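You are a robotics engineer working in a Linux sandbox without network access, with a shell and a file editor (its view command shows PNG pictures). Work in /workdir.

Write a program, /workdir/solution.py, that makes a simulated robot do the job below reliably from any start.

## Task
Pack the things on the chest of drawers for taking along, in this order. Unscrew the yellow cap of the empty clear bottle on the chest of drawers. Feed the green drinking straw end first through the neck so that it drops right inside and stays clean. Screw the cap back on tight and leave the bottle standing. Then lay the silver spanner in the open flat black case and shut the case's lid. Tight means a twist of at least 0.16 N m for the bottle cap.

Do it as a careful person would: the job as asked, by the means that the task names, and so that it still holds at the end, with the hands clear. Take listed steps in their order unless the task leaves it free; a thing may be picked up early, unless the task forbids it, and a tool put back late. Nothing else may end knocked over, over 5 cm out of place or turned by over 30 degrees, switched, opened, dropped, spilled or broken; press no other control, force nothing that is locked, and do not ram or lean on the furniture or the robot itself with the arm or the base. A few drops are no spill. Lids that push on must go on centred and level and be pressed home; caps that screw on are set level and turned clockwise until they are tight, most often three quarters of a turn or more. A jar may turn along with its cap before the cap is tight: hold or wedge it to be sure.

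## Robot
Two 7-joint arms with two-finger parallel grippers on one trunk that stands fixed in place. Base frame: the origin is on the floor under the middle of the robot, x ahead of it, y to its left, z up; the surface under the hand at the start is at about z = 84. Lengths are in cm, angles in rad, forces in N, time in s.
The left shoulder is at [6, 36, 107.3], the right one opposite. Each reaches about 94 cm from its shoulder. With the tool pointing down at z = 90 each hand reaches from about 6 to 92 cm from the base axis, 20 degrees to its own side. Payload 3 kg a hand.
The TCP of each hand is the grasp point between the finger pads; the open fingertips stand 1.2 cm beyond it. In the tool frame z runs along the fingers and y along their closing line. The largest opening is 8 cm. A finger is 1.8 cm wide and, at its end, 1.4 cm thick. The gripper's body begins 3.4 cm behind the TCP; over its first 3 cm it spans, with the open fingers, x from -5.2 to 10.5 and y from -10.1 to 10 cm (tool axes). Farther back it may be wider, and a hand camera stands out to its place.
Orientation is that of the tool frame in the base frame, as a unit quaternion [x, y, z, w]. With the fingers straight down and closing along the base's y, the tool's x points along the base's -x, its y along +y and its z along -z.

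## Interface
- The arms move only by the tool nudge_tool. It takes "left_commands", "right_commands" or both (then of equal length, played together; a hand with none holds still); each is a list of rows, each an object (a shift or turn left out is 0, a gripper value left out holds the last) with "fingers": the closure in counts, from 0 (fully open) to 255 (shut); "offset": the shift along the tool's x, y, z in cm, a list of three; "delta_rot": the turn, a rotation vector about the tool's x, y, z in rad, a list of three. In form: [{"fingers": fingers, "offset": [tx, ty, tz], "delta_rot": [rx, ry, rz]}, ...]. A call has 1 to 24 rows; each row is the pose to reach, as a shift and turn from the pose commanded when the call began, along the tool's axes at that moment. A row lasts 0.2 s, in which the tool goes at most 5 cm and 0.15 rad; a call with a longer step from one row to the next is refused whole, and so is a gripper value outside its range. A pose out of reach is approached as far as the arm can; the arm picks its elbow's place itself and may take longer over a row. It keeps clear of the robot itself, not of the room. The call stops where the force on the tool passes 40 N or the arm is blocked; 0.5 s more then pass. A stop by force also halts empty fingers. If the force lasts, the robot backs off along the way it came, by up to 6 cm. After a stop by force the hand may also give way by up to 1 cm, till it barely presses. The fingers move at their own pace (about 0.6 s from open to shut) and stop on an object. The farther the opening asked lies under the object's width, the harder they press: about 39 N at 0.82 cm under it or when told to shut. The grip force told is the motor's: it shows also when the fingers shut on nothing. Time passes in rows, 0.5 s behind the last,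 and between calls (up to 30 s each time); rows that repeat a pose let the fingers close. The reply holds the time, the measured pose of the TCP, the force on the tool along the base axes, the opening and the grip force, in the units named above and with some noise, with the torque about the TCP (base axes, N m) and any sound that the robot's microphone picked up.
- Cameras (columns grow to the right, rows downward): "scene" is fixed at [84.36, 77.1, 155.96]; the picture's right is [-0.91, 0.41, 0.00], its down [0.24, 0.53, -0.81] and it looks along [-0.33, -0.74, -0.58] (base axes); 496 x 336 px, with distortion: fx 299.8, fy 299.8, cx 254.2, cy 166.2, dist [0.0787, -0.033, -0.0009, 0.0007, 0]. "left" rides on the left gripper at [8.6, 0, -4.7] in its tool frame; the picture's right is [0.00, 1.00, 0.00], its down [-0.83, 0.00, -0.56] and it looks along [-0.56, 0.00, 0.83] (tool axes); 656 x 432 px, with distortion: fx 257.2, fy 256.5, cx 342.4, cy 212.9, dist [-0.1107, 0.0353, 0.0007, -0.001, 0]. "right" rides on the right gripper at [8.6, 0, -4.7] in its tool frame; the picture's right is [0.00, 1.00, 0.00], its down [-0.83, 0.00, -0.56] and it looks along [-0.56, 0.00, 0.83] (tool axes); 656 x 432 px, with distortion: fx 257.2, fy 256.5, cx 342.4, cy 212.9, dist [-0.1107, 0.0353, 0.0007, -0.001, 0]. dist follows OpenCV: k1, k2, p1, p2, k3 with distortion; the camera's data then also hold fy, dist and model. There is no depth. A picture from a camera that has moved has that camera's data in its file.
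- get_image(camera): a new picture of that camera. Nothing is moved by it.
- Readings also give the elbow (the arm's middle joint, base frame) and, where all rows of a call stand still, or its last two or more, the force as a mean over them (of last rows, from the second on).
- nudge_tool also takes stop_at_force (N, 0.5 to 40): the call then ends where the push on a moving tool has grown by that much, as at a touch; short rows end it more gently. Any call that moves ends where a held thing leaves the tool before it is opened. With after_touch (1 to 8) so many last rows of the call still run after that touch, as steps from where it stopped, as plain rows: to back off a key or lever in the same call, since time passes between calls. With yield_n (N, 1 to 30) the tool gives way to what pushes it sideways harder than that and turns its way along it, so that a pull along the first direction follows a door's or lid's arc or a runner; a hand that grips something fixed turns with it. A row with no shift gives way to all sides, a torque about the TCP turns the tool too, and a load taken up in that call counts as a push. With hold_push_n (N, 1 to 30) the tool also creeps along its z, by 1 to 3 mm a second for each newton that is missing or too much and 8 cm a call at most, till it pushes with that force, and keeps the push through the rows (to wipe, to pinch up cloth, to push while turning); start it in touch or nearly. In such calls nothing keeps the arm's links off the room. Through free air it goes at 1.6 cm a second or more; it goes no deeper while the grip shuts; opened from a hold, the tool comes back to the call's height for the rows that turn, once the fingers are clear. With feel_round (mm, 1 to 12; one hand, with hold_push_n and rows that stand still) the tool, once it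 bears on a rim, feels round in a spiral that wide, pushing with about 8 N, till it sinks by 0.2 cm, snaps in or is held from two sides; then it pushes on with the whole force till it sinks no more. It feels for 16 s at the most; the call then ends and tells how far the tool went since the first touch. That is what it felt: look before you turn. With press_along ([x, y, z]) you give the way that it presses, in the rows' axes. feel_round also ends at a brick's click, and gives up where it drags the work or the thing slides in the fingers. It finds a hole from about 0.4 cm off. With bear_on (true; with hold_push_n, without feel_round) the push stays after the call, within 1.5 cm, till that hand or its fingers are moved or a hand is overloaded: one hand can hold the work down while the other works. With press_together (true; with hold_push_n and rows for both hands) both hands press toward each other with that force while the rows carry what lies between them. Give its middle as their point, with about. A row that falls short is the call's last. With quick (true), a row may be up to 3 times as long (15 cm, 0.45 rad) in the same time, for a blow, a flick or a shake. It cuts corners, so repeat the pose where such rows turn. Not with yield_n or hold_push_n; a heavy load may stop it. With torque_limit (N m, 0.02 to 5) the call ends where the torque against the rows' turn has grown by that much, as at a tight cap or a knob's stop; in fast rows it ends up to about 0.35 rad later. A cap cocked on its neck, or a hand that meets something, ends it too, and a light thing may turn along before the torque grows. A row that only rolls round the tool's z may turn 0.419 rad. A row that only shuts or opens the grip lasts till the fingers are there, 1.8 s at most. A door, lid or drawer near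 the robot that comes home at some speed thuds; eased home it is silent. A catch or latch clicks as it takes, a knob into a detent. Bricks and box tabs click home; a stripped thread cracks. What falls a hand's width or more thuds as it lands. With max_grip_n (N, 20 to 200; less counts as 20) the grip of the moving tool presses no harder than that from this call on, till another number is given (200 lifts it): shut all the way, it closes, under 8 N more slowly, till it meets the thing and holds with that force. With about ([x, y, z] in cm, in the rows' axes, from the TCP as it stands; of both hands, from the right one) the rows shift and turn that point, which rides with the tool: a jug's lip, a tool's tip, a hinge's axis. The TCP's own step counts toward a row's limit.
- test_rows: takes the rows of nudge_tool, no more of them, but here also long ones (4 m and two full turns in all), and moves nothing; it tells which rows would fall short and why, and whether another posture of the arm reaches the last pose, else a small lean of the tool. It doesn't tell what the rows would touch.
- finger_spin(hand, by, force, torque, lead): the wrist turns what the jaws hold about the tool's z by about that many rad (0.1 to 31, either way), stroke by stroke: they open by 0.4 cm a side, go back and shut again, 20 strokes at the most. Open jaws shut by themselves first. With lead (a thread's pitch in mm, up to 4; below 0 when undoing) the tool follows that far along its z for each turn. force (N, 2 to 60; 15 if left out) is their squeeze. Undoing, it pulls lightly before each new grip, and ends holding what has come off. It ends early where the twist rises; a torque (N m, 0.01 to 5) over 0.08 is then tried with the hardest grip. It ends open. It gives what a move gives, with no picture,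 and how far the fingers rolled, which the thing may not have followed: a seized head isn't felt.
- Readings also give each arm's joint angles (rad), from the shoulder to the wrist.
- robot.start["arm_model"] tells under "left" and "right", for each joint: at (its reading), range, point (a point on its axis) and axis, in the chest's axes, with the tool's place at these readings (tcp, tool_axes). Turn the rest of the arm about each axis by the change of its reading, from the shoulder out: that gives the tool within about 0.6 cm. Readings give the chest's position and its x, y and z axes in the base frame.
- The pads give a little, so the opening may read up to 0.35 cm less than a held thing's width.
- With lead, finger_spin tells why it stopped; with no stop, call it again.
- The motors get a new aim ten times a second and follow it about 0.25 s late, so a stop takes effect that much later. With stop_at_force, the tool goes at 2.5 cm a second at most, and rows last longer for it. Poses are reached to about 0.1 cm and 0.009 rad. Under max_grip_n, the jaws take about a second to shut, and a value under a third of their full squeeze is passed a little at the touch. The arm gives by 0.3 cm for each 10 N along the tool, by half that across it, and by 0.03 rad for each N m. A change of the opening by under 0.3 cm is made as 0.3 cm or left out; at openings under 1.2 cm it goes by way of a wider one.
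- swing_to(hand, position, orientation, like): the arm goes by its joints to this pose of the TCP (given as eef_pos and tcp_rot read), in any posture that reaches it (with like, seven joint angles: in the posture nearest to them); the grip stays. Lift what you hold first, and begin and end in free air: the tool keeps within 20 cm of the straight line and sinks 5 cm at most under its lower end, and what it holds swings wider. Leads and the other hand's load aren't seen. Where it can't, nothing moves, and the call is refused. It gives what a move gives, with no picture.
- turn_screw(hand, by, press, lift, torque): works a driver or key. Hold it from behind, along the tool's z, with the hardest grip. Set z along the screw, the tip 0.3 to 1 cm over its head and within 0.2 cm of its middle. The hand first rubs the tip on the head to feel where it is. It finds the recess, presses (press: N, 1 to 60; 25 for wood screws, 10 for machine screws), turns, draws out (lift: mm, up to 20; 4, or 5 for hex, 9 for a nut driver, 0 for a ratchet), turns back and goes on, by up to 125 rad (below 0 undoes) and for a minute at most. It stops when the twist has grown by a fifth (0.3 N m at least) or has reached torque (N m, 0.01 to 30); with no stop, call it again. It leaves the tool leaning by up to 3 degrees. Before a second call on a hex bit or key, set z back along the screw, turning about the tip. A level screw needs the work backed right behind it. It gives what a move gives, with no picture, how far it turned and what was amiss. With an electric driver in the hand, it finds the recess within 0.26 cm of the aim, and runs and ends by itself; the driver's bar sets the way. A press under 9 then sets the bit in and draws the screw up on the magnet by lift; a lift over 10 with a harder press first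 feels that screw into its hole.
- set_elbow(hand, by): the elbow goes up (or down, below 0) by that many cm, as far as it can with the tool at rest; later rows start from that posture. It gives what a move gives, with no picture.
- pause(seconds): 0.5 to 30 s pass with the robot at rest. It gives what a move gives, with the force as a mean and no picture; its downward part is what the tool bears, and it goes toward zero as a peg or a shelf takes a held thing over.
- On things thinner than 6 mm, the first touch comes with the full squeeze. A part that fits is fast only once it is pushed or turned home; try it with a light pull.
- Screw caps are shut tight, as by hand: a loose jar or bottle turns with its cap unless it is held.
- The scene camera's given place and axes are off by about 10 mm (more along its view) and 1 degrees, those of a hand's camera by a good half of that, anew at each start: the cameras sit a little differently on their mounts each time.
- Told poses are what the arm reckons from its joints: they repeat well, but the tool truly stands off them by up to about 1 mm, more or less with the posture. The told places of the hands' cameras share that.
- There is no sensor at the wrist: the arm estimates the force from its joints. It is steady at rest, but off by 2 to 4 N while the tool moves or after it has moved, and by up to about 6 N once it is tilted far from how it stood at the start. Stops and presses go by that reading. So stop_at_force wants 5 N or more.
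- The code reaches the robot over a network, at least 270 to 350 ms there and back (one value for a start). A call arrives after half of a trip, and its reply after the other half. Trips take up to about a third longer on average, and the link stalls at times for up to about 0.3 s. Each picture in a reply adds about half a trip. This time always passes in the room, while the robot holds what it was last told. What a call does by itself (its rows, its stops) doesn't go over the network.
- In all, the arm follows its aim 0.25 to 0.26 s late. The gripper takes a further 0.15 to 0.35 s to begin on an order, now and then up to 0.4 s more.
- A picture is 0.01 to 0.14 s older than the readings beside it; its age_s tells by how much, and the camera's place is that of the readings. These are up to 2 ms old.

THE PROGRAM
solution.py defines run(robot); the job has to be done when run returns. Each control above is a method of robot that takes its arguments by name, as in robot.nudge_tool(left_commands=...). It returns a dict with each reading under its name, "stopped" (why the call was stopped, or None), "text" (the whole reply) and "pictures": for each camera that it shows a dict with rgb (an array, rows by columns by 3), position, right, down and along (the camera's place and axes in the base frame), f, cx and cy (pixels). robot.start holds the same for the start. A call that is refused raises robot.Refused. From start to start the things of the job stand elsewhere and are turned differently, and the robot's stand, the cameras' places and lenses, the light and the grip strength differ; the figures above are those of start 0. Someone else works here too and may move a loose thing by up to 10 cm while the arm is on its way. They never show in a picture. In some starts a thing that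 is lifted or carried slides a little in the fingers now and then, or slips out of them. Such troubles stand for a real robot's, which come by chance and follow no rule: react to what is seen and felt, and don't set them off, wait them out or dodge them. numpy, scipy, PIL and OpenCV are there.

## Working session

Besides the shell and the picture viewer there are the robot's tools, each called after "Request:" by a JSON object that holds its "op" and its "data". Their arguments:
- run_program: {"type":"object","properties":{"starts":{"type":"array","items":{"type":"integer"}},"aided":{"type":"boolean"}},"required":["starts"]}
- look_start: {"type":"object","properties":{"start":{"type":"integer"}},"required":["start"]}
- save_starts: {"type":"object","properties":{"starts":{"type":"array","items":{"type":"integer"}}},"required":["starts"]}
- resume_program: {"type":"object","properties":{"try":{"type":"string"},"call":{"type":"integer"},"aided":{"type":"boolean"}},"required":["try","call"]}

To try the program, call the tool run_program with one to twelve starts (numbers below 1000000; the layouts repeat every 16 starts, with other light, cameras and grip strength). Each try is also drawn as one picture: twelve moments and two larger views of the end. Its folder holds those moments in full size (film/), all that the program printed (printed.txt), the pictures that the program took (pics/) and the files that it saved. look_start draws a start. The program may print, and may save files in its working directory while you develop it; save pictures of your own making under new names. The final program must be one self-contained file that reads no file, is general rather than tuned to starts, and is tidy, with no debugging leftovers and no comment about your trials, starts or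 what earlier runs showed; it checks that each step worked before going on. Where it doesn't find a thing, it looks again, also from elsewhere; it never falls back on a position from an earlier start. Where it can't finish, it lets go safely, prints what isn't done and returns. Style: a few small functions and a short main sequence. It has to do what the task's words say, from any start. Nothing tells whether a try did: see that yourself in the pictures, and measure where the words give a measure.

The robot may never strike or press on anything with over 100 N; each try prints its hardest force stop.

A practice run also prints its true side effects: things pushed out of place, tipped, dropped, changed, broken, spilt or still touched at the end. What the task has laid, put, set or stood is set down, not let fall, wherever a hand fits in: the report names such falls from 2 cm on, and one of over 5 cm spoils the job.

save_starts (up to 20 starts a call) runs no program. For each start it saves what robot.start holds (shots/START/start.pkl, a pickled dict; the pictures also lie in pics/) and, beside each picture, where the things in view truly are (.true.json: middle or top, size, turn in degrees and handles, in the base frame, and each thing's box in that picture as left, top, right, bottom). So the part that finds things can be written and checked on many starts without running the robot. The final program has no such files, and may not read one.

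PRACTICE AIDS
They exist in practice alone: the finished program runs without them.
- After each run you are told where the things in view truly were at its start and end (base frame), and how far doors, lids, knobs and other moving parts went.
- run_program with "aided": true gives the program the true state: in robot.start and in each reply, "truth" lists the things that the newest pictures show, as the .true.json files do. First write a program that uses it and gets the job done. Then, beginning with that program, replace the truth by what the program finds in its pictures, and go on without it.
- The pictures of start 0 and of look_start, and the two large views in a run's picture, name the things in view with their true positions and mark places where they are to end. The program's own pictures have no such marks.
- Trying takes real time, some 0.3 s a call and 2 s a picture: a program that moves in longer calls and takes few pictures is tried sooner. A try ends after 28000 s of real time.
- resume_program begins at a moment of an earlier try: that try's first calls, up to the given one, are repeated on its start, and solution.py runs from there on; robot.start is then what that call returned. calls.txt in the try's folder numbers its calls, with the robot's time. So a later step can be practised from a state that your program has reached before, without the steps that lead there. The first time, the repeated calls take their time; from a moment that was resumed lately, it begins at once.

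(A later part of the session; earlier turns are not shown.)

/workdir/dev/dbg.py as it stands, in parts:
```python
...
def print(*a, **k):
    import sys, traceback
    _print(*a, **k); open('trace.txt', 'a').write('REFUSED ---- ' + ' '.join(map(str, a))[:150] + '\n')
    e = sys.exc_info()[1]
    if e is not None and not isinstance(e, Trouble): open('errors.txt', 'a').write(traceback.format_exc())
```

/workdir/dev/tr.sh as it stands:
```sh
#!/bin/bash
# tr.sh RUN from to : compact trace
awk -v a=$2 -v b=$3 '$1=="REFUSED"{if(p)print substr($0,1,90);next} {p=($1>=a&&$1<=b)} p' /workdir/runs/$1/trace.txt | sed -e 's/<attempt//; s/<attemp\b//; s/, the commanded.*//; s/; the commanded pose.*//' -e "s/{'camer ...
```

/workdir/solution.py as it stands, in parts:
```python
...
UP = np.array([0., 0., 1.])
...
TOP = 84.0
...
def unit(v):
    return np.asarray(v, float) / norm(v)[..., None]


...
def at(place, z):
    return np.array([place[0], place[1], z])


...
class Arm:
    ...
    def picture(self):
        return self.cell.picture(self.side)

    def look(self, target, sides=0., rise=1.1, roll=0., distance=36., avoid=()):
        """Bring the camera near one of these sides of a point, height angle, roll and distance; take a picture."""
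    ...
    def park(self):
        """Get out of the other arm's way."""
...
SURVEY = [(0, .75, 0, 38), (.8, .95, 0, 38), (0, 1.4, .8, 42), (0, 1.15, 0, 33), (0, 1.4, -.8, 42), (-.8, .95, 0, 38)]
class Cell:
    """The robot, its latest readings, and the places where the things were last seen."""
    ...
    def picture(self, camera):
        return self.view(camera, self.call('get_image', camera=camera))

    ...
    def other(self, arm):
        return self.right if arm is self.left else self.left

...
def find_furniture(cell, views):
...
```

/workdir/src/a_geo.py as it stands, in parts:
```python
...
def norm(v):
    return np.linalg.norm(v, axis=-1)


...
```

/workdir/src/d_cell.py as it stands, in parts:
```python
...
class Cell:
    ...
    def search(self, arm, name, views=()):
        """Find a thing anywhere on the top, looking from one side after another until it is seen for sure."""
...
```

```bash
cd /workdir; dev/tr.sh 035_start60 113 135 250 | grep -v picture; cat > dev/capstat2.py <<'E'
import glob,re,sys,numpy as np
np.set_printoptions(precision=2,suppress=True,linewidth=200)
rows=[]
pos=lambda l: np.array(eval(re.search(r'(\[[-\d., ]+\]) F',l).group(1)))
for f in sorted(glob.glob('/workdir/runs/*/trace.txt')):
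    name=f.split('/')[-2]
    if name<sys.argv[1]: continue
    L=open(f).read().split('\n'); off=None
    for i,l in enumerate(L):
        if 'grip<hold_bottle' in l: g=pos(l); h=(g-pos(L[i-2]))[:2]; h/=np.linalg.norm(h)
        if 'spin<twist_off<unscrew' in l: before,off,g1,h1=pos(L[i-1]),pos(l),g,h
        if 'touch<screw_cap_on' in l and off is not None:
            nxt=L[i+1]; feel='feel_round' in nxt; sp=L[i+1+feel]
            if 'rolled' not in sp or pos(sp)[2]>107: continue
            T=np.array([h,[-h[1],h[0]]]); T1=np.array([h1,[-h1[1],h1[0]]])
            true=pos(nxt if feel else l)[:2]
            rows.append(np.r_[T@(pos(l)[:2]-true),T@(off[:2]-true),T1@(off-g1)[:2]+T@(g[:2]-true),T@(g[:2]-true),T@((pos(l)+off-before)[:2]-true),T@(pos(sp)[:2]-true),h@h1])
            print(name,int(feel),rows[-1])
A=np.array(rows); print('vision, off, off rel left, left, vision+bias, end'); print(np.median(A,0)); print(1.48*np.median(np.abs(A-np.median(A,0)),0)); print(A.std(0))
E
python dev/capstat2.py 030
```

```text
114 t229.3 move<screw_cap_on R  [61.41,3.87,108.11] F[0.6,-0.7,1.5] w0.0 g31.0 
115 t231.1 move<touch<screw_cap_on R {stop_at_force: 5} [61.42,3.87,107.76] F[0.4,-1.4,2.2] w0.0 g31.5 {stopped: "row 5 (right hand): FORCE
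116 t248.4 screw_cap_on R {hold_push_n: 6,feel_round: 5} [61.0,3.46,107.76] F[5.4,-1.0,5.4] w0.0 g32.0 {the right tool went since the first touch: [-0.41,-0.44,0.03]}
117 t250.7 spin<screw_cap_on R {by: 12,force: 25,lead: 3,torque: 0.3} [61.07,3.54,107.78] F[0.7,-0.5,2.0] w0.0 g31.7 {stopped: the jaws are shut,and hold nothing}
118 t253.0 spin<twist_off<screw_cap_on R {by: -12,force: 30,lead: -3} [61.07,3.54,107.78] F[0.5,-0.4,1.8] w0.0 g31.9 {stopped: the jaws are shut,and hold nothing}
REFUSED ---- screw_cap_on: the cap has not come off (the jaws are shut,and hold nothing)
119 t254.8 grip<let_go<clear_hands<recover R [61.07,3.54,107.79] F[0.3,-0.8,1.6] w7.99 g0.1 
120 t256.4 move<withdraw<let_go<clear_hands<recover R  [61.38,3.82,112.98] F[0.1,-0.9,-0.1] w7.99 g0.0 
121 t258.0 grip<let_go<clear_hands<recover L [61.56,4.16,98.06] F[-1.0,-1.2,-3.3] w7.99 g0.2 
122 t260.0 move<withdraw<let_go<clear_hands<recover L  [64.37,14.67,101.02] F[-0.4,-1.6,-3.0] w7.99 g0.0 
123 t265.9 swing<swing<travel<look<look_at_bottle<find_cap<recover<atte R  [41.84,7.38,117.13] F[-1.2,1.1,1.6] w7.99 g0.0  dq0.02
125 t269.3 swing<swing<travel<look<look_at_bottle<find_cap<recover<atte R  [45.19,-7.79,117.05] F[1.1,1.1,1.1] w7.99 g0.2  dq0.01
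127 t272.6 swing<swing<travel<look<look_at_bottle<find_cap<recover<atte R  [58.54,-15.99,117.05] F[-0.4,-0.3,-1.4] w7.99 g0.0  dq0.04
129 t277.6 swing<swing<travel<look<search<find_cap<recover R  [68.88,7.09,110.4] F[-0.3,-1.1,1.2] w7.99 g0.1  dq0.08
131 t281.7 swing<swing<travel<look<search<find_cap<recover R  [70.94,2.84,111.82] F[-0.5,-0.6,2.3] w7.99 g0.1  dq0.03
133 t284.9 swing<swing<travel<look<search<find_cap<recover R  [73.86,-2.42,107.84] F[-0.2,0.3,1.4] w7.99 g0.1  dq0.02
135 t287.5 swing<swing<travel<look<search<find_cap<recover R  [72.41,-7.08,116.96] F[-0.3,-1.0,-0.1] w7.99 g0.0  dq0.02
033_start19 1 [ 0.25 -0.09 -0.09 -0.17 -0.1   0.02 -0.24 -0.03  0.45 -0.15  0.07 -0.01  1.  ]
033_start35 0 [ 0.    0.   -0.06 -0.18 -0.01 -0.21 -0.96 -0.22  0.03  0.08 -0.05 -0.11  1.  ]
033_start39 1 [ 0.27  0.07  0.3  -0.01  0.05 -0.06 -0.39 -0.09  0.47  0.05 -0.04  0.06  1.  ]
033_start41 1 [-0.4   0.41  0.11 -0.06  0.03 -0.13 -0.   -0.03 -0.32  0.39  0.02  0.04  0.96]
033_start43 1 [-0.14  0.14  0.19 -0.03  0.02 -0.   -0.15 -0.03  0.    0.    0.07  0.01  0.96]
033_start44 0 [ 0.    0.   -0.01  0.14 -0.17  0.14 -0.43  0.01  0.05  0.1   0.08  0.    0.97]
033_start46 1 [ 0.37  0.14 -0.1   0.18 -0.09 -0.03 -0.28  0.01  0.45  0.49  0.11  0.02  1.  ]
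033_start47 1 [-0.01 -0.28  0.04 -0.03 -0.05 -0.12 -0.23 -0.22  0.16 -0.47  0.05 -0.08  1.  ]
033_start48 0 [ 0.    0.   -0.08  0.32 -0.19  0.19 -0.48  0.26  0.07  0.11  0.01  0.06  1.  ]
033_start6 0 [ 0.    0.    0.18  0.24  0.03  0.22 -0.12  0.19  0.04  0.11 -0.02  0.19  1.  ]
035_start49 0 [ 0.    0.   -0.08 -0.32 -0.24 -0.07 -0.29 -0.03  0.01  0.02 -0.04  0.01  1.  ]
035_start50 1 [-0.    0.07  0.16  0.19 -0.05  0.08 -0.34  0.09 -0.05  0.02  0.01  0.05  1.  ]
035_start51 1 [ 0.21  0.16  0.14 -0.46  0.13 -0.24 -0.1  -0.2   0.31 -0.04 -0.03 -0.03  0.97]
035_start52 0 [ 0.    0.    0.06  0.04 -0.13  0.13 -0.25  0.13  0.06 -0.07  0.07  0.02  1.  ]
035_start53 1 [-0.03 -0.15 -0.01 -0.17 -0.19 -0.12 -0.9  -0.09 -0.05  0.03  0.06  0.01  1.  ]
035_start54 0 [ 0.    0.    0.19  0.07  0.29  0.04  0.01  0.    0.08 -0.01  0.05  0.16  1.  ]
035_start55 0 [ 0.    0.    0.07 -0.08 -0.2  -0.1  -0.3   0.    0.08 -0.12 -0.02 -0.08  1.  ]
035_start56 1 [ 0.06  0.1  -0.17 -0.44 -0.05 -0.29 -0.01 -0.15  0.05 -0.05  0.1  -0.02  0.96]
035_start57 0 [ 0.    0.   -0.17  0.01 -0.33 -0.14 -0.68 -0.09 -0.07  0.03 -0.07  0.    0.96]
035_start58 0 [ 0.    0.    0.23 -0.06 -0.25 -0.05 -0.27 -0.07  0.06  0.11 -0.04  0.01  1.  ]
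035_start59 0 [ 0.    0.    0.28 -0.26  0.   -0.05 -0.13 -0.02  0.16 -0.   -0.02 -0.04  1.  ]
037_start61 0 [ 0.    0.    0.02 -0.14 -0.21 -0.13 -0.49 -0.17  0.01 -0.04 -0.02 -0.02  0.97]
037_start62 1 [-0.07  0.31 -0.13 -0.15 -0.09  0.01 -0.61  0.17 -0.28  0.31 -0.08 -0.    1.  ]
037_start64 1 [-0.04 -0.3  -0.28  0.27 -0.14  0.18 -0.6   0.23 -0.21  0.51  0.04  0.12  0.97]
037_start66 1 [ 0.17  0.26  0.29  0.02 -0.03  0.02 -0.23  0.01  0.08 -0.28  0.08 -0.    1.  ]
037_start68 1 [-0.26  0.03 -0.17 -0.2  -0.09 -0.08 -0.59 -0.11 -0.07  0.14  0.05 -0.09  0.97]
037_start69 1 [-0.08 -0.28 -0.05 -0.23 -0.24 -0.08 -0.33 -0.05  0.05 -0.16  0.08 -0.06  1.  ]
037_start72 0 [ 0.    0.   -0.05 -0.09 -0.08 -0.   -0.26  0.01  0.01 -0.08  0.03  0.06  1.  ]
037_start74 1 [-0.15  0.08  0.13  0.11  0.05  0.12 -0.12  0.01 -0.08  0.22 -0.08  0.09  0.96]
037_start75 0 [ 0.    0.   -0.02 -0.14 -0.24 -0.03 -0.35 -0.02  0.15  0.07 -0.05 -0.07  0.97]
049_start102 0 [ 0.    0.    0.13  0.12  0.08  0.16 -0.11  0.03 -0.07  0.02 -0.01  0.03  1.  ]
049_start88 1 [-0.43  0.13 -0.44  0.28 -0.55  0.3  -0.69  0.27 -0.43  0.18 -0.17  0.34  1.  ]
049_start89 0 [ 0.    0.    0.07  0.06 -0.32 -0.09 -0.46 -0.1   0.15 -0.24 -0.13 -0.1   0.71]
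049_start90 1 [-0.06 -0.39 -0.    0.05 -0.25  0.01 -0.24  0.01  0.06 -0.44  0.05 -0.04  0.86]
049_start91 0 [ 0.    0.   -0.01  0.07  0.27  0.02 -0.18 -0.03  0.02  0.09 -0.08 -0.    0.96]
049_start92 0 [ 0.    0.    0.12  0.03  0.01  0.08 -0.13  0.13 -0.06  0.02  0.01  0.12  1.  ]
049_start93 0 [ 0.    0.   -0.08 -0.07 -0.11 -0.   -0.31  0.01  0.04 -0.04  0.08  0.06  0.96]
049_start94 1 [-0.14  0.1   0.1  -0.1   0.01 -0.05 -0.1  -0.01 -0.15  0.02 -0.03 -0.01  1.  ]
049_start95 1 [-0.04 -0.19 -0.19  0.44 -0.11  0.25 -0.37  0.12 -0.06 -0.09 -0.03  0.04  0.86]
049_start97 1 [-0.37  0.1  -0.2  -0.08 -0.47 -0.02 -0.56 -0.03 -0.61  0.15 -0.05 -0.11  0.96]
049_start98 0 [ 0.    0.   -0.14  0.15 -0.42  0.17 -0.56  0.1  -0.08  0.03 -0.05  0.1   1.  ]
vision, off, off rel left, left, vision+bias, end
[ 0.    0.   -0.01 -0.03 -0.09 -0.   -0.29 -0.01  0.03  0.02 -0.01  0.01  1.  ]
[0.   0.05 0.18 0.18 0.16 0.13 0.24 0.08 0.13 0.13 0.07 0.07 0.  ]
[0.15 0.15 0.16 0.19 0.17 0.13 0.23 0.12 0.2  0.2  0.06 0.08 0.05]
```

```bash
cd /workdir; grep -c inject runs/035_start60/solution.py; cat runs/035_start60/printed.txt; dev/tr.sh 035_start60 56 114 150 | grep " R " | awk '{print $1,$2,$3,$(NF-2),$(NF-1),$NF}' | head -30; grep -l "left the tool" runs/*/printed.txt | wc -l; grep -H "cap\|straw" runs/0[3-4]*/printed.txt | cut -c6-150 | awk -F: '{k=$1$2$3} k!=p{print} {p=k}' | head -70
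```

```text
1
INJECT drop cap [ 70.95 -11.03 123.39]
screw_cap_on: the cap has not come off (the jaws are shut, and hold nothing)
screw_cap_on: the cap is not to be seen
screw_cap_on: the cap is not to be seen
screw_cap_on: the cap is not to be seen
screw_cap_on: the cap is not to be seen
screw_cap_on: the cap is not to be seen
screw_cap_on: the cap is not to be seen
screw_cap_on: the cap is not to be seen
Not done: screw_cap_on, put_bottle_back, lay_spanner, lower_lid, latch_lid, put_case_back
57 t111.0 swing<swing<travel<approach<unscrew_cap w7.99 g0.0 dq0.02
58 t112.8 swing<swing<travel<approach<unscrew_cap w7.99 g0.0 dq0.04
59 t114.6 swing<swing<travel<approach<unscrew_cap w7.99 g0.1 dq0.01
60 t115.6 move<approach<unscrew_cap F[0.2,-0.5,1.6] w7.99 g0.1
61 t115.6 picture<look_again<approach<unscrew_cap w7.99 g0.1 pic20
62 t117.3 move<approach<unscrew_cap F[-0.2,0.6,0.6] w7.99 g0.0
63 t117.3 picture<look_again<approach<unscrew_cap w7.99 g0.0 pic21
64 t119.0 move<unscrew_cap F[0.6,-0.1,1.0] w7.99 g0.0
65 t152.9 spin<twist_off<unscrew_cap off its thre
66 t154.1 move<take_cap<twist_off<unscrew_cap F[-0.2,-1.0,1.0] w3.01 g40.9
67 t157.1 swing<swing<travel<look<watch_neck<feed_straw w3.01 g40.3 dq0.01
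68 t158.3 grip<swing<travel<look<watch_neck<feed_straw g0.0 {heard: thud}
69 t159.9 grip<swing<travel<look<watch_neck<feed_straw g32.0 {heard: thud}
70 t159.9 picture<look<watch_neck<feed_straw w0.0 g32.0 pic22
74 t163.7 picture<feed_straw w0.0 g31.5 pic24
90 t192.9 picture<feed_straw w0.0 g32.0 pic28
93 t195.7 picture<feed_straw w0.0 g31.7 pic30
99 t205.6 picture<feed_straw w0.0 g32.3 pic32
109 t225.3 swing<swing<travel<approach<screw_cap_on w0.0 g31.7 dq0.01
110 t226.3 move<approach<screw_cap_on F[0.5,0.1,0.3] w0.0 g32.2
111 t226.3 picture<look_again<approach<screw_cap_on w0.0 g32.2 pic35
112 t227.8 move<approach<screw_cap_on F[0.7,0.5,1.0] w0.0 g32.3
113 t227.8 picture<look_again<approach<screw_cap_on w0.0 g32.3 pic36
114 t229.3 move<screw_cap_on F[0.6,-0.7,1.5] w0.0 g31.0
12
033_start39/printed.txt:feed_straw: stopped in row 2 (left hand): the force on the tool passed its limit at 40 N (the readings are from after the
033_start41/printed.txt:feed_straw: the fingers have missed the straw
033_start42/printed.txt:feed_straw: the bottle is not to be seen
033_start42/printed.txt:feed_straw: the bottle has moved
033_start42/printed.txt:feed_straw: the left hand cannot bring the straw over the bottle
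033_start42/printed.txt:Not done: feed_straw, screw_cap_on, put_bottle_back, lay_spanner, lower_lid, latch_lid, put_case_back
033_start45/printed.txt:feed_straw: the straw is not to be seen in the hand
033_start45/printed.txt:Not done: feed_straw, screw_cap_on, put_bottle_back, lay_spanner, lower_lid, latch_lid, put_case_back
035_start49/printed.txt:unscrew_cap: the bottle has moved
035_start50/printed.txt:feed_straw: the bottle has moved
035_start51/printed.txt:INJECT drop straw [ 65.24   5.55 108.84]
035_start51/printed.txt:feed_straw: the straw is not to be seen in the hand
035_start51/printed.txt:feed_straw: the straw is not to be seen
035_start52/printed.txt:screw_cap_on: the bottle has moved
035_start53/printed.txt:INJECT straw [-3.3  8.2]
035_start53/printed.txt:feed_straw: the straw has moved
035_start55/printed.txt:feed_straw: the fingers have missed the straw
035_start55/printed.txt:INJECT drop straw [ 37.37  35.38 114.27]
035_start55/printed.txt:feed_straw: the straw is not to be seen in the hand
035_start58/printed.txt:feed_straw: the fingers have missed the straw
035_start60/printed.txt:INJECT drop cap [ 70.95 -11.03 123.39]
035_start60/printed.txt:screw_cap_on: the cap has not come off (the jaws are shut, and hold nothing)
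035_start60/printed.txt:screw_cap_on: the cap is not to be seen
035_start60/printed.txt:Not done: screw_cap_on, put_bottle_back, lay_spanner, lower_lid, latch_lid, put_case_back
036_start61/printed.txt:Not done: survey, unscrew_cap, feed_straw, screw_cap_on, put_bottle_back, lay_spanner, lower_lid, latch_lid, put_case_bac
036_start62/printed.txt:Not done: survey, unscrew_cap, feed_straw, screw_cap_on, put_bottle_back, lay_spanner, lower_lid, latch_lid, put_case_bac
036_start63/printed.txt:Not done: survey, unscrew_cap, feed_straw, screw_cap_on, put_bottle_back, lay_spanner, lower_lid, latch_lid, put_case_bac
036_start64/printed.txt:Not done: survey, unscrew_cap, feed_straw, screw_cap_on, put_bottle_back, lay_spanner, lower_lid, latch_lid, put_case_bac
036_start66/printed.txt:Not done: survey, unscrew_cap, feed_straw, screw_cap_on, put_bottle_back, lay_spanner, lower_lid, latch_lid, put_case_bac
036_start67/printed.txt:Not done: survey, unscrew_cap, feed_straw, screw_cap_on, put_bottle_back, lay_spanner, lower_lid, latch_lid, put_case_bac
036_start68/printed.txt:Not done: survey, unscrew_cap, feed_straw, screw_cap_on, put_bottle_back, lay_spanner, lower_lid, latch_lid, put_case_bac
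036_start69/printed.txt:Not done: survey, unscrew_cap, feed_straw, screw_cap_on, put_bottle_back, lay_spanner, lower_lid, latch_lid, put_case_bac
036_start70/printed.txt:Not done: survey, unscrew_cap, feed_straw, screw_cap_on, put_bottle_back, lay_spanner, lower_lid, latch_lid, put_case_bac
036_start72/printed.txt:Not done: survey, unscrew_cap, feed_straw, screw_cap_on, put_bottle_back, lay_spanner, lower_lid, latch_lid, put_case_bac
036_start74/printed.txt:Not done: survey, unscrew_cap, feed_straw, screw_cap_on, put_bottle_back, lay_spanner, lower_lid, latch_lid, put_case_bac
036_start75/printed.txt:Not done: survey, unscrew_cap, feed_straw, screw_cap_on, put_bottle_back, lay_spanner, lower_lid, latch_lid, put_case_bac
037_start66/printed.txt:feed_straw: the bottle has moved
037_start67/printed.txt:INJECT drop straw [ 57.14  -0.91 121.11]
037_start67/printed.txt:feed_straw: the straw is not to be seen in the hand
037_start67/printed.txt:feed_straw: no hand can get at the straw
037_start67/printed.txt:Not done: feed_straw, screw_cap_on, put_bottle_back, lay_spanner, lower_lid, latch_lid, put_case_back, put_bottle_back
049_start96/printed.txt:screw_cap_on: the cap has not come off (the grip shut on nothing)
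049_start96/printed.txt:screw_cap_on: the cap is not to be seen
049_start96/printed.txt:Not done: screw_cap_on, put_bottle_back, lay_spanner, lower_lid, latch_lid, put_case_back, put_bottle_back
```

```bash
cd /workdir/dev; cat > x_cal.py <<'E'

def run(robot):
    cell = Cell(robot)
    first = {camera: cell.picture(camera) for camera in cell.mounts}
    find_furniture(cell, list(first.values()))
    for arm in (cell.right, cell.left):
        cell.other(arm).park()
        away = at(cell.places['chest'] - arm.shoulder, 0)
        target = at(arm.shoulder, TOP) + min(norm(away) - 8, 80) * unit(away)
        across = np.cross(UP, unit(away))
        for wish in SURVEY:
            for off in (0, -14, 14):
                try:
                    arm.look(target + off * across, *wish)
                except Trouble as t:
                    print(t); arm.picture()
E
./build.sh dbg.py x_cal.py 2>&1 | tail -3; cat build.sh; tail -5 ../solution.py
```

```text
cat: dbg.py: No such file or directory
cat: x_cal.py: No such file or directory
1634 solution.py
#!/bin/bash
# build.sh [extra files...] : solution.py = src parts + extras
cd /workdir; cat src/*.py "$@" > solution.py; python -c "import ast;ast.parse(open('solution.py').read())"; wc -l solution.py
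        del steps[0]
    if steps:
        attempt(cell, clear_hands, clear_hands)
        attempt(cell, give_up, clear_hands)
    print('Not done: ' + ', '.join(step.__name__ for step in steps) if steps else 'Done.')
```

```bash
cd /workdir; dev/build.sh dev/dbg.py dev/x_cal.py; tail -3 solution.py
```

```text
1687 solution.py
                    arm.look(target + off * across, *wish)
                except Trouble as t:
                    print(t); arm.picture()
```

Request:
{"op": "run_program", "data": {"starts": [96,47,22,46,89,20,19,66,64,75], "aided": true}}

```text
start 96: the program ran to its end; ended at 119 s after 85 calls; force stops 0; side effects: none; picture: runs/050_start96/film.png
truly, at the start (base frame, cm): empty bottle middle [65.0, 5.4, 95.2], turned 145.0 degrees; drinking straw middle [74.0, 24.5, 84.3], turned 135.0 degrees; spare bottle top [65.0, 5.4, 84.4], turned 145.0 degrees; spanner middle [58.5, 18.2, 84.3], turned 62.0 degrees; tool case top [56.5, -10.4, 84.4], turned -119.0 degrees; tool case lid middle [65.6, -15.4, 92.8], turned to 115.0 degrees (shut 0.0, open 115.0); bottle cap middle [65.0, 5.4, 106.0], turned 145.0 degrees; desk fan vanes middle [91.7, 26.1, 110.5], turned to 0.0 degrees (shut 0.0, open 180.0)
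truly, at the end (base frame, cm): empty bottle middle [65.0, 5.4, 95.2], turned 145.0 degrees; drinking straw middle [74.0, 24.5, 84.3], turned 135.0 degrees; spare bottle top [65.0, 5.4, 84.4], turned 145.0 degrees; spanner middle [58.5, 18.2, 84.3], turned 62.0 degrees; tool case top [56.5, -10.4, 84.4], turned -119.0 degrees; tool case lid middle [65.6, -15.4, 92.8], turned to 115.0 degrees (shut 0.0, open 115.0); desk fan vanes middle [91.7, 26.1, 110.5], turned to 0.0 degrees (shut 0.0, open 180.0); bottle cap middle [65.0, 5.4, 106.0], turned 145.0 degrees; desk fan speed dial middle [89.4, 27.8, 88.7], turned to 0.0 degrees (shut 0.0, open 120.0); desk fan middle [95.2, 23.8, 103.9], turned -125.0 degrees; top chest drawer middle [70.3, 14.5, 71.4], slid to 0.0 (shut 0.0, open 34.3)
truly, parts that move: tool case lid turns from 0 (shut) to 115 (open) degrees: 115 at the start, 115 to 115 on the way, 115 at the end; desk fan vanes turns from 0 (shut) to 180 (open) degrees: 0 at the start, 0 to 0 on the way, 0 at the end; top chest drawer slides from 0 (shut) to 343 (open) mm: 0 at the start, 0 to 0 on the way, 0 at the end; desk fan speed dial turns from 0 (shut) to 120 (open) degrees: 0 at the start, 0 to 0 on the way, 0 at the end

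start 47: the program ran to its end; ended at 127 s after 91 calls; force stops 0; side effects: none; picture: runs/050_start47/film.png
truly, at the start (base frame, cm): empty bottle middle [70.4, 9.8, 95.2], turned 35.0 degrees; drinking straw middle [74.0, 24.5, 84.3], turned 135.0 degrees; spare bottle top [70.4, 9.8, 84.4], turned 35.0 degrees; spanner middle [43.6, 4.7, 84.3], turned -104.0 degrees; tool case top [57.1, -15.1, 84.4], turned 122.0 degrees; tool case lid middle [48.4, -20.6, 92.8], turned to 115.0 degrees (shut 0.0, open 115.0); bottle cap middle [70.4, 9.8, 106.0], turned 35.0 degrees; desk fan vanes middle [91.7, 26.1, 110.5], turned to 0.0 degrees (shut 0.0, open 180.0)
truly, at the end (base frame, cm): empty bottle middle [70.4, 9.8, 95.2], turned 35.0 degrees; drinking straw middle [74.0, 24.5, 84.3], turned 135.0 degrees; spare bottle top [70.4, 9.8, 84.4], turned 35.0 degrees; spanner middle [43.6, 4.7, 84.3], turned -104.0 degrees; tool case top [57.1, -15.1, 84.4], turned 122.0 degrees; tool case lid middle [48.4, -20.6, 92.8], turned to 115.0 degrees (shut 0.0, open 115.0); bottle cap middle [70.4, 9.8, 106.0], turned 35.0 degrees; desk fan vanes middle [91.7, 26.1, 110.5], turned to 0.0 degrees (shut 0.0, open 180.0); desk fan speed dial middle [89.4, 27.8, 88.7], turned to 0.0 degrees (shut 0.0, open 120.0); desk fan middle [95.2, 23.8, 103.9], turned -125.0 degrees
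truly, parts that move: tool case lid turns from 0 (shut) to 115 (open) degrees: 115 at the start, 115 to 115 on the way, 115 at the end; desk fan vanes turns from 0 (shut) to 180 (open) degrees: 0 at the start, 0 to 0 on the way, 0 at the end; top chest drawer slides from 0 (shut) to 343 (open) mm: 0 at the start, 0 to 0 on the way, 0 at the end; desk fan speed dial turns from 0 (shut) to 120 (open) degrees: 0 at the start, 0 to 0 on the way, 0 at the end

start 22: the program ran to its end; ended at 119 s after 87 calls; force stops 0; side effects: none; picture: runs/050_start22/film.png
truly, at the start (base frame, cm): empty bottle middle [63.6, 16.3, 95.2], turned 95.0 degrees; drinking straw middle [77.6, 21.0, 84.3], turned 135.0 degrees; spare bottle top [63.6, 16.3, 84.4], turned 95.0 degrees; spanner middle [55.2, 1.3, 84.3], turned 65.0 degrees; tool case top [64.9, -19.9, 84.4], turned 73.0 degrees; tool case lid middle [55.0, -16.9, 92.8], turned to 115.0 degrees (shut 0.0, open 115.0); bottle cap middle [63.6, 16.3, 106.0], turned 95.0 degrees; desk fan vanes middle [95.3, 22.6, 110.5], turned to 0.0 degrees (shut 0.0, open 180.0)
truly, at the end (base frame, cm): empty bottle middle [63.6, 16.3, 95.2], turned 95.0 degrees; drinking straw middle [77.6, 21.0, 84.3], turned 135.0 degrees; spare bottle top [63.6, 16.3, 84.4], turned 95.0 degrees; spanner middle [55.2, 1.3, 84.3], turned 65.0 degrees; tool case top [64.9, -19.9, 84.4], turned 73.0 degrees; tool case lid middle [55.0, -16.9, 92.8], turned to 115.0 degrees (shut 0.0, open 115.0); bottle cap middle [63.6, 16.3, 106.0], turned 95.0 degrees; desk fan vanes middle [95.3, 22.6, 110.5], turned to 0.0 degrees (shut 0.0, open 180.0); desk fan speed dial middle [92.9, 24.3, 88.7], turned to 0.0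 degrees (shut 0.0, open 120.0); desk fan middle [98.7, 20.2, 103.9], turned -125.0 degrees
truly, parts that move: tool case lid turns from 0 (shut) to 115 (open) degrees: 115 at the start, 115 to 115 on the way, 115 at the end; desk fan vanes turns from 0 (shut) to 180 (open) degrees: 0 at the start, 0 to 0 on the way, 0 at the end; top chest drawer slides from 0 (shut) to 343 (open) mm: 0 at the start, 0 to 0 on the way, 0 at the end; desk fan speed dial turns from 0 (shut) to 120 (open) degrees: 0 at the start, 0 to 0 on the way, 0 at the end

start 46: the program ran to its end; ended at 122 s after 88 calls; force stops 0; side effects: none; picture: runs/050_start46/film.png
truly, at the start (base frame, cm): empty bottle middle [81.1, 12.0, 95.2], turned -22.0 degrees; drinking straw middle [77.6, 28.1, 84.3], turned 135.0 degrees; spare bottle top [81.1, 12.0, 84.4], turned -22.0 degrees; spanner middle [59.9, 16.3, 84.3], turned -88.0 degrees; tool case top [68.9, -4.0, 84.4], turned 166.0 degrees; tool case lid middle [66.4, -14.0, 92.8], turned to 115.0 degrees (shut 0.0, open 115.0); bottle cap middle [81.1, 12.0, 106.0], turned -22.0 degrees
truly, at the end (base frame, cm): empty bottle middle [81.1, 12.0, 95.2], turned -22.0 degrees; drinking straw middle [77.6, 28.1, 84.3], turned 135.0 degrees; spare bottle top [81.1, 12.0, 84.4], turned -22.0 degrees; spanner middle [59.9, 16.3, 84.3], turned -88.0 degrees; tool case top [68.9, -4.0, 84.4], turned 166.0 degrees; tool case lid middle [66.4, -14.0, 92.8], turned to 115.0 degrees (shut 0.0, open 115.0); desk fan vanes middle [95.3, 29.7, 110.5], turned to 0.0 degrees (shut 0.0, open 180.0); bottle cap middle [81.1, 12.0, 106.0], turned -22.0 degrees; desk fan speed dial middle [92.9, 31.3, 88.7], turned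 to 0.0 degrees (shut 0.0, open 120.0); desk fan middle [98.7, 27.3, 103.9], turned -125.0 degrees
truly, parts that move: tool case lid turns from 0 (shut) to 115 (open) degrees: 115 at the start, 115 to 115 on the way, 115 at the end; desk fan vanes turns from 0 (shut) to 180 (open) degrees: 0 at the start, 0 to 0 on the way, 0 at the end; top chest drawer slides from 0 (shut) to 343 (open) mm: 0 at the start, 0 to 0 on the way, 0 at the end; desk fan speed dial turns from 0 (shut) to 120 (open) degrees: 0 at the start, 0 to 0 on the way, 0 at the end

start 89: the program ran to its end; ended at 127 s after 94 calls; force stops 0; side effects: none; picture: runs/050_start89/film.png
truly, at the start (base frame, cm): empty bottle middle [74.0, -1.5, 95.2], turned -146.0 degrees; drinking straw middle [77.6, 21.0, 84.3], turned 135.0 degrees; spare bottle top [74.0, -1.5, 84.4], turned -146.0 degrees; spanner middle [56.8, -9.6, 84.3], turned -129.0 degrees; tool case top [67.0, -17.5, 84.4], turned -140.0 degrees; tool case lid middle [73.7, -25.4, 92.8], turned to 115.0 degrees (shut 0.0, open 115.0); bottle cap middle [74.0, -1.5, 106.0], turned -146.0 degrees
truly, at the end (base frame, cm): empty bottle middle [74.0, -1.5, 95.2], turned -146.0 degrees; drinking straw middle [77.6, 21.0, 84.3], turned 135.0 degrees; spare bottle top [74.0, -1.5, 84.4], turned -146.0 degrees; spanner middle [56.8, -9.6, 84.3], turned -129.0 degrees; tool case top [67.0, -17.5, 84.4], turned -140.0 degrees; tool case lid middle [73.7, -25.4, 92.8], turned to 115.0 degrees (shut 0.0, open 115.0); desk fan vanes middle [95.3, 22.6, 110.5], turned to 0.0 degrees (shut 0.0, open 180.0); desk fan speed dial middle [92.9, 24.3, 88.7], turned to 0.0 degrees (shut 0.0, open 120.0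); desk fan middle [98.7, 20.2, 103.9], turned -125.0 degrees; bottle cap middle [74.0, -1.5, 106.0], turned -146.0 degrees
truly, parts that move: tool case lid turns from 0 (shut) to 115 (open) degrees: 115 at the start, 115 to 115 on the way, 115 at the end; top chest drawer slides from 0 (shut) to 343 (open) mm: 0 at the start, 0 to 0 on the way, 0 at the end; desk fan vanes turns from 0 (shut) to 180 (open) degrees: 0 at the start, 0 to 0 on the way, 0 at the end; desk fan speed dial turns from 0 (shut) to 120 (open) degrees: 0 at the start, 0 to 0 on the way, 0 at the end

start 20: the program ran to its end; ended at 117 s after 85 calls; force stops 0; side effects: none; picture: runs/050_start20/film.png
truly, at the start (base frame, cm): empty bottle middle [69.3, 3.0, 95.2], turned 24.0 degrees; drinking straw middle [77.6, 21.0, 84.3], turned 135.0 degrees; spare bottle top [69.3, 3.0, 84.4], turned 24.0 degrees; spanner middle [55.2, -2.3, 84.3], turned 41.0 degrees; tool case top [65.5, -15.2, 84.4], turned -55.0 degrees; tool case lid middle [74.0, -9.2, 92.8], turned to 115.0 degrees (shut 0.0, open 115.0); bottle cap middle [69.3, 3.0, 106.0], turned 24.0 degrees
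truly, at the end (base frame, cm): empty bottle middle [69.3, 3.0, 95.2], turned 24.0 degrees; drinking straw middle [77.6, 21.0, 84.3], turned 135.0 degrees; spare bottle top [69.3, 3.0, 84.4], turned 24.0 degrees; spanner middle [55.2, -2.3, 84.3], turned 41.0 degrees; tool case top [65.5, -15.2, 84.4], turned -55.0 degrees; tool case lid middle [74.0, -9.2, 92.8], turned to 115.0 degrees (shut 0.0, open 115.0); desk fan vanes middle [95.3, 22.6, 110.5], turned to 0.0 degrees (shut 0.0, open 180.0); bottle cap middle [69.3, 3.0, 106.0], turned 24.0 degrees; desk fan speed dial middle [92.9, 24.2, 88.7], turned to 0.0 degrees (shut 0.0, open 120.0); desk fan middle [98.7, 20.2, 103.9], turned -125.0 degrees
truly, parts that move: tool case lid turns from 0 (shut) to 115 (open) degrees: 115 at the start, 115 to 115 on the way, 115 at the end; desk fan vanes turns from 0 (shut) to 180 (open) degrees: 0 at the start, 0 to 0 on the way, 0 at the end; top chest drawer slides from 0 (shut) to 343 (open) mm: 0 at the start, 0 to 0 on the way, 0 at the end; desk fan speed dial turns from 0 (shut) to 120 (open) degrees: 0 at the start, 0 to 0 on the way, 0 at the end

start 19: the program ran to its end; ended at 120 s after 91 calls; force stops 0; side effects: none; picture: runs/050_start19/film.png
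truly, at the start (base frame, cm): empty bottle middle [58.3, 11.4, 95.2], turned -76.0 degrees; drinking straw middle [77.6, 21.0, 84.3], turned 135.0 degrees; spare bottle top [58.3, 11.4, 84.4], turned -76.0 degrees; spanner middle [44.3, -4.1, 84.3], turned -121.0 degrees; tool case top [67.8, -9.7, 84.4], turned 36.0 degrees; tool case lid middle [61.8, -1.3, 92.8], turned to 115.0 degrees (shut 0.0, open 115.0); bottle cap middle [58.3, 11.4, 106.0], turned -76.0 degrees
truly, at the end (base frame, cm): empty bottle middle [58.3, 11.4, 95.2], turned -76.0 degrees; drinking straw middle [77.6, 21.0, 84.3], turned 135.0 degrees; spare bottle top [58.3, 11.4, 84.4], turned -76.0 degrees; spanner middle [44.3, -4.1, 84.3], turned -121.0 degrees; tool case top [67.8, -9.7, 84.4], turned 36.0 degrees; tool case lid middle [61.8, -1.3, 92.8], turned to 115.0 degrees (shut 0.0, open 115.0); bottle cap middle [58.3, 11.4, 106.0], turned -76.0 degrees; desk fan vanes middle [95.3, 22.6, 110.5], turned to 0.0 degrees (shut 0.0, open 180.0); desk fan speed dial middle [92.9, 24.2, 88.7], turned to 0.0 degrees (shut 0.0, open 120.0); desk fan middle [98.7, 20.2, 103.9], turned -125.0 degrees
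truly, parts that move: tool case lid turns from 0 (shut) to 115 (open) degrees: 115 at the start, 115 to 115 on the way, 115 at the end; desk fan vanes turns from 0 (shut) to 180 (open) degrees: 0 at the start, 0 to 0 on the way, 0 at the end; top chest drawer slides from 0 (shut) to 343 (open) mm: 0 at the start, 0 to 0 on the way, 0 at the end; desk fan speed dial turns from 0 (shut) to 120 (open) degrees: 0 at the start, 0 to 0 on the way, 0 at the end

start 66: the program ran to its end; ended at 123 s after 92 calls; force stops 0; side effects: none; picture: runs/050_start66/film.png
truly, at the start (base frame, cm): empty bottle middle [74.8, -8.8, 95.2], turned 48.0 degrees; drinking straw middle [81.1, 17.5, 84.3], turned 135.0 degrees; spare bottle top [74.8, -8.8, 84.4], turned 48.0 degrees; spanner middle [56.7, -1.0, 84.3], turned 127.0 degrees; tool case top [62.8, -23.9, 84.4], turned 147.0 degrees; tool case lid middle [57.2, -32.6, 92.8], turned to 115.0 degrees (shut 0.0, open 115.0); bottle cap middle [74.8, -8.8, 106.0], turned 48.0 degrees
truly, at the end (base frame, cm): empty bottle middle [74.8, -8.8, 95.2], turned 48.0 degrees; drinking straw middle [81.1, 17.5, 84.3], turned 135.0 degrees; spare bottle top [74.8, -8.8, 84.4], turned 48.0 degrees; spanner middle [56.7, -1.0, 84.3], turned 127.0 degrees; tool case top [62.8, -23.9, 84.4], turned 147.0 degrees; tool case lid middle [57.2, -32.6, 92.8], turned to 115.0 degrees (shut 0.0, open 115.0); desk fan vanes middle [98.8, 19.1, 110.5], turned to 0.0 degrees (shut 0.0, open 180.0); desk fan speed dial middle [96.5, 20.7, 88.7], turned to 0.0 degrees (shut 0.0, open 120.0); desk fan middle [102.2, 16.7, 103.9], turned -125.0 degrees; bottle cap middle [74.8, -8.8, 106.0], turned 48.0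 degrees; top chest drawer middle [77.4, 7.4, 71.4], slid to 0.0 (shut 0.0, open 34.3)
truly, parts that move: tool case lid turns from 0 (shut) to 115 (open) degrees: 115 at the start, 115 to 115 on the way, 115 at the end; desk fan vanes turns from 0 (shut) to 180 (open) degrees: 0 at the start, 0 to 0 on the way, 0 at the end; top chest drawer slides from 0 (shut) to 343 (open) mm: 0 at the start, 0 to 0 on the way, 0 at the end; desk fan speed dial turns from 0 (shut) to 120 (open) degrees: 0 at the start, 0 to 0 on the way, 0 at the end

start 64: the program ran to its end; ended at 120 s after 89 calls; force stops 0; side effects: none; picture: runs/050_start64/film.png
truly, at the start (base frame, cm): empty bottle middle [65.0, 5.4, 95.2], turned 145.0 degrees; drinking straw middle [74.0, 24.5, 84.3], turned 135.0 degrees; spare bottle top [65.0, 5.4, 84.4], turned 145.0 degrees; spanner middle [58.5, 18.2, 84.3], turned 62.0 degrees; tool case top [56.5, -10.4, 84.4], turned -119.0 degrees; tool case lid middle [65.6, -15.4, 92.8], turned to 115.0 degrees (shut 0.0, open 115.0); bottle cap middle [65.0, 5.4, 106.0], turned 145.0 degrees; tool case middle [56.5, -10.4, 85.7], turned -119.0 degrees
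truly, at the end (base frame, cm): empty bottle middle [65.0, 5.4, 95.2], turned 145.0 degrees; drinking straw middle [74.0, 24.5, 84.3], turned 135.0 degrees; spare bottle top [65.0, 5.4, 84.4], turned 145.0 degrees; spanner middle [58.5, 18.2, 84.3], turned 62.0 degrees; tool case top [56.5, -10.4, 84.4], turned -119.0 degrees; tool case lid middle [65.6, -15.4, 92.8], turned to 115.0 degrees (shut 0.0, open 115.0); desk fan vanes middle [91.7, 26.1, 110.5], turned to 0.0 degrees (shut 0.0, open 180.0); bottle cap middle [65.0, 5.4, 106.0], turned 145.0 degrees; desk fan speed dial middle [89.4, 27.8, 88.7], turned to 0.0 degrees (shut 0.0, open 120.0); desk fan middle [95.2, 23.8, 103.9], turned -125.0 degrees; top chest drawer middle [70.3, 14.5, 71.4], slid to 0.0 (shut 0.0, open 34.3)
truly, parts that move: tool case lid turns from 0 (shut) to 115 (open) degrees: 115 at the start, 115 to 115 on the way, 115 at the end; desk fan vanes turns from 0 (shut) to 180 (open) degrees: 0 at the start, 0 to 0 on the way, 0 at the end; top chest drawer slides from 0 (shut) to 343 (open) mm: 0 at the start, 0 to 0 on the way, 0 at the end; desk fan speed dial turns from 0 (shut) to 120 (open) degrees: 0 at the start, 0 to 0 on the way, 0 at the end

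start 75: the program ran to its end; ended at 118 s after 85 calls; force stops 0; side effects: none; picture: runs/050_start75/film.png
truly, at the start (base frame, cm): empty bottle middle [63.2, 9.5, 95.2], turned 119.0 degrees; drinking straw middle [77.6, 21.0, 84.3], turned 135.0 degrees; spare bottle top [63.2, 9.5, 84.4], turned 119.0 degrees; spanner middle [46.0, -6.4, 84.3], turned 61.0 degrees; tool case top [71.9, -13.6, 84.4], turned 91.0 degrees; tool case lid middle [61.6, -13.8, 92.8], turned to 115.0 degrees (shut 0.0, open 115.0); bottle cap middle [63.2, 9.5, 106.0], turned 119.0 degrees
truly, at the end (base frame, cm): empty bottle middle [63.2, 9.5, 95.2], turned 119.0 degrees; drinking straw middle [77.6, 21.0, 84.3], turned 135.0 degrees; spare bottle top [63.2, 9.5, 84.4], turned 119.0 degrees; spanner middle [46.0, -6.4, 84.3], turned 61.0 degrees; tool case top [71.9, -13.6, 84.4], turned 91.0 degrees; tool case lid middle [61.6, -13.8, 92.8], turned to 115.0 degrees (shut 0.0, open 115.0); bottle cap middle [63.2, 9.5, 106.0], turned 119.0 degrees; desk fan vanes middle [95.3, 22.6, 110.5], turned to 0.0 degrees (shut 0.0, open 180.0); desk fan speed dial middle [92.9, 24.2, 88.7], turned to 0.0 degrees (shut 0.0, open 120.0); desk fan middle [98.7, 20.2, 103.9], turned -125.0 degrees
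truly, parts that move: tool case lid turns from 0 (shut) to 115 (open) degrees: 115 at the start, 115 to 115 on the way, 115 at the end; desk fan vanes turns from 0 (shut) to 180 (open) degrees: 0 at the start, 0 to 0 on the way, 0 at the end; top chest drawer slides from 0 (shut) to 343 (open) mm: 0 at the start, 0 to 0 on the way, 0 at the end; desk fan speed dial turns from 0 (shut) to 120 (open) degrees: 0 at the start, 0 to 0 on the way, 0 at the end
```

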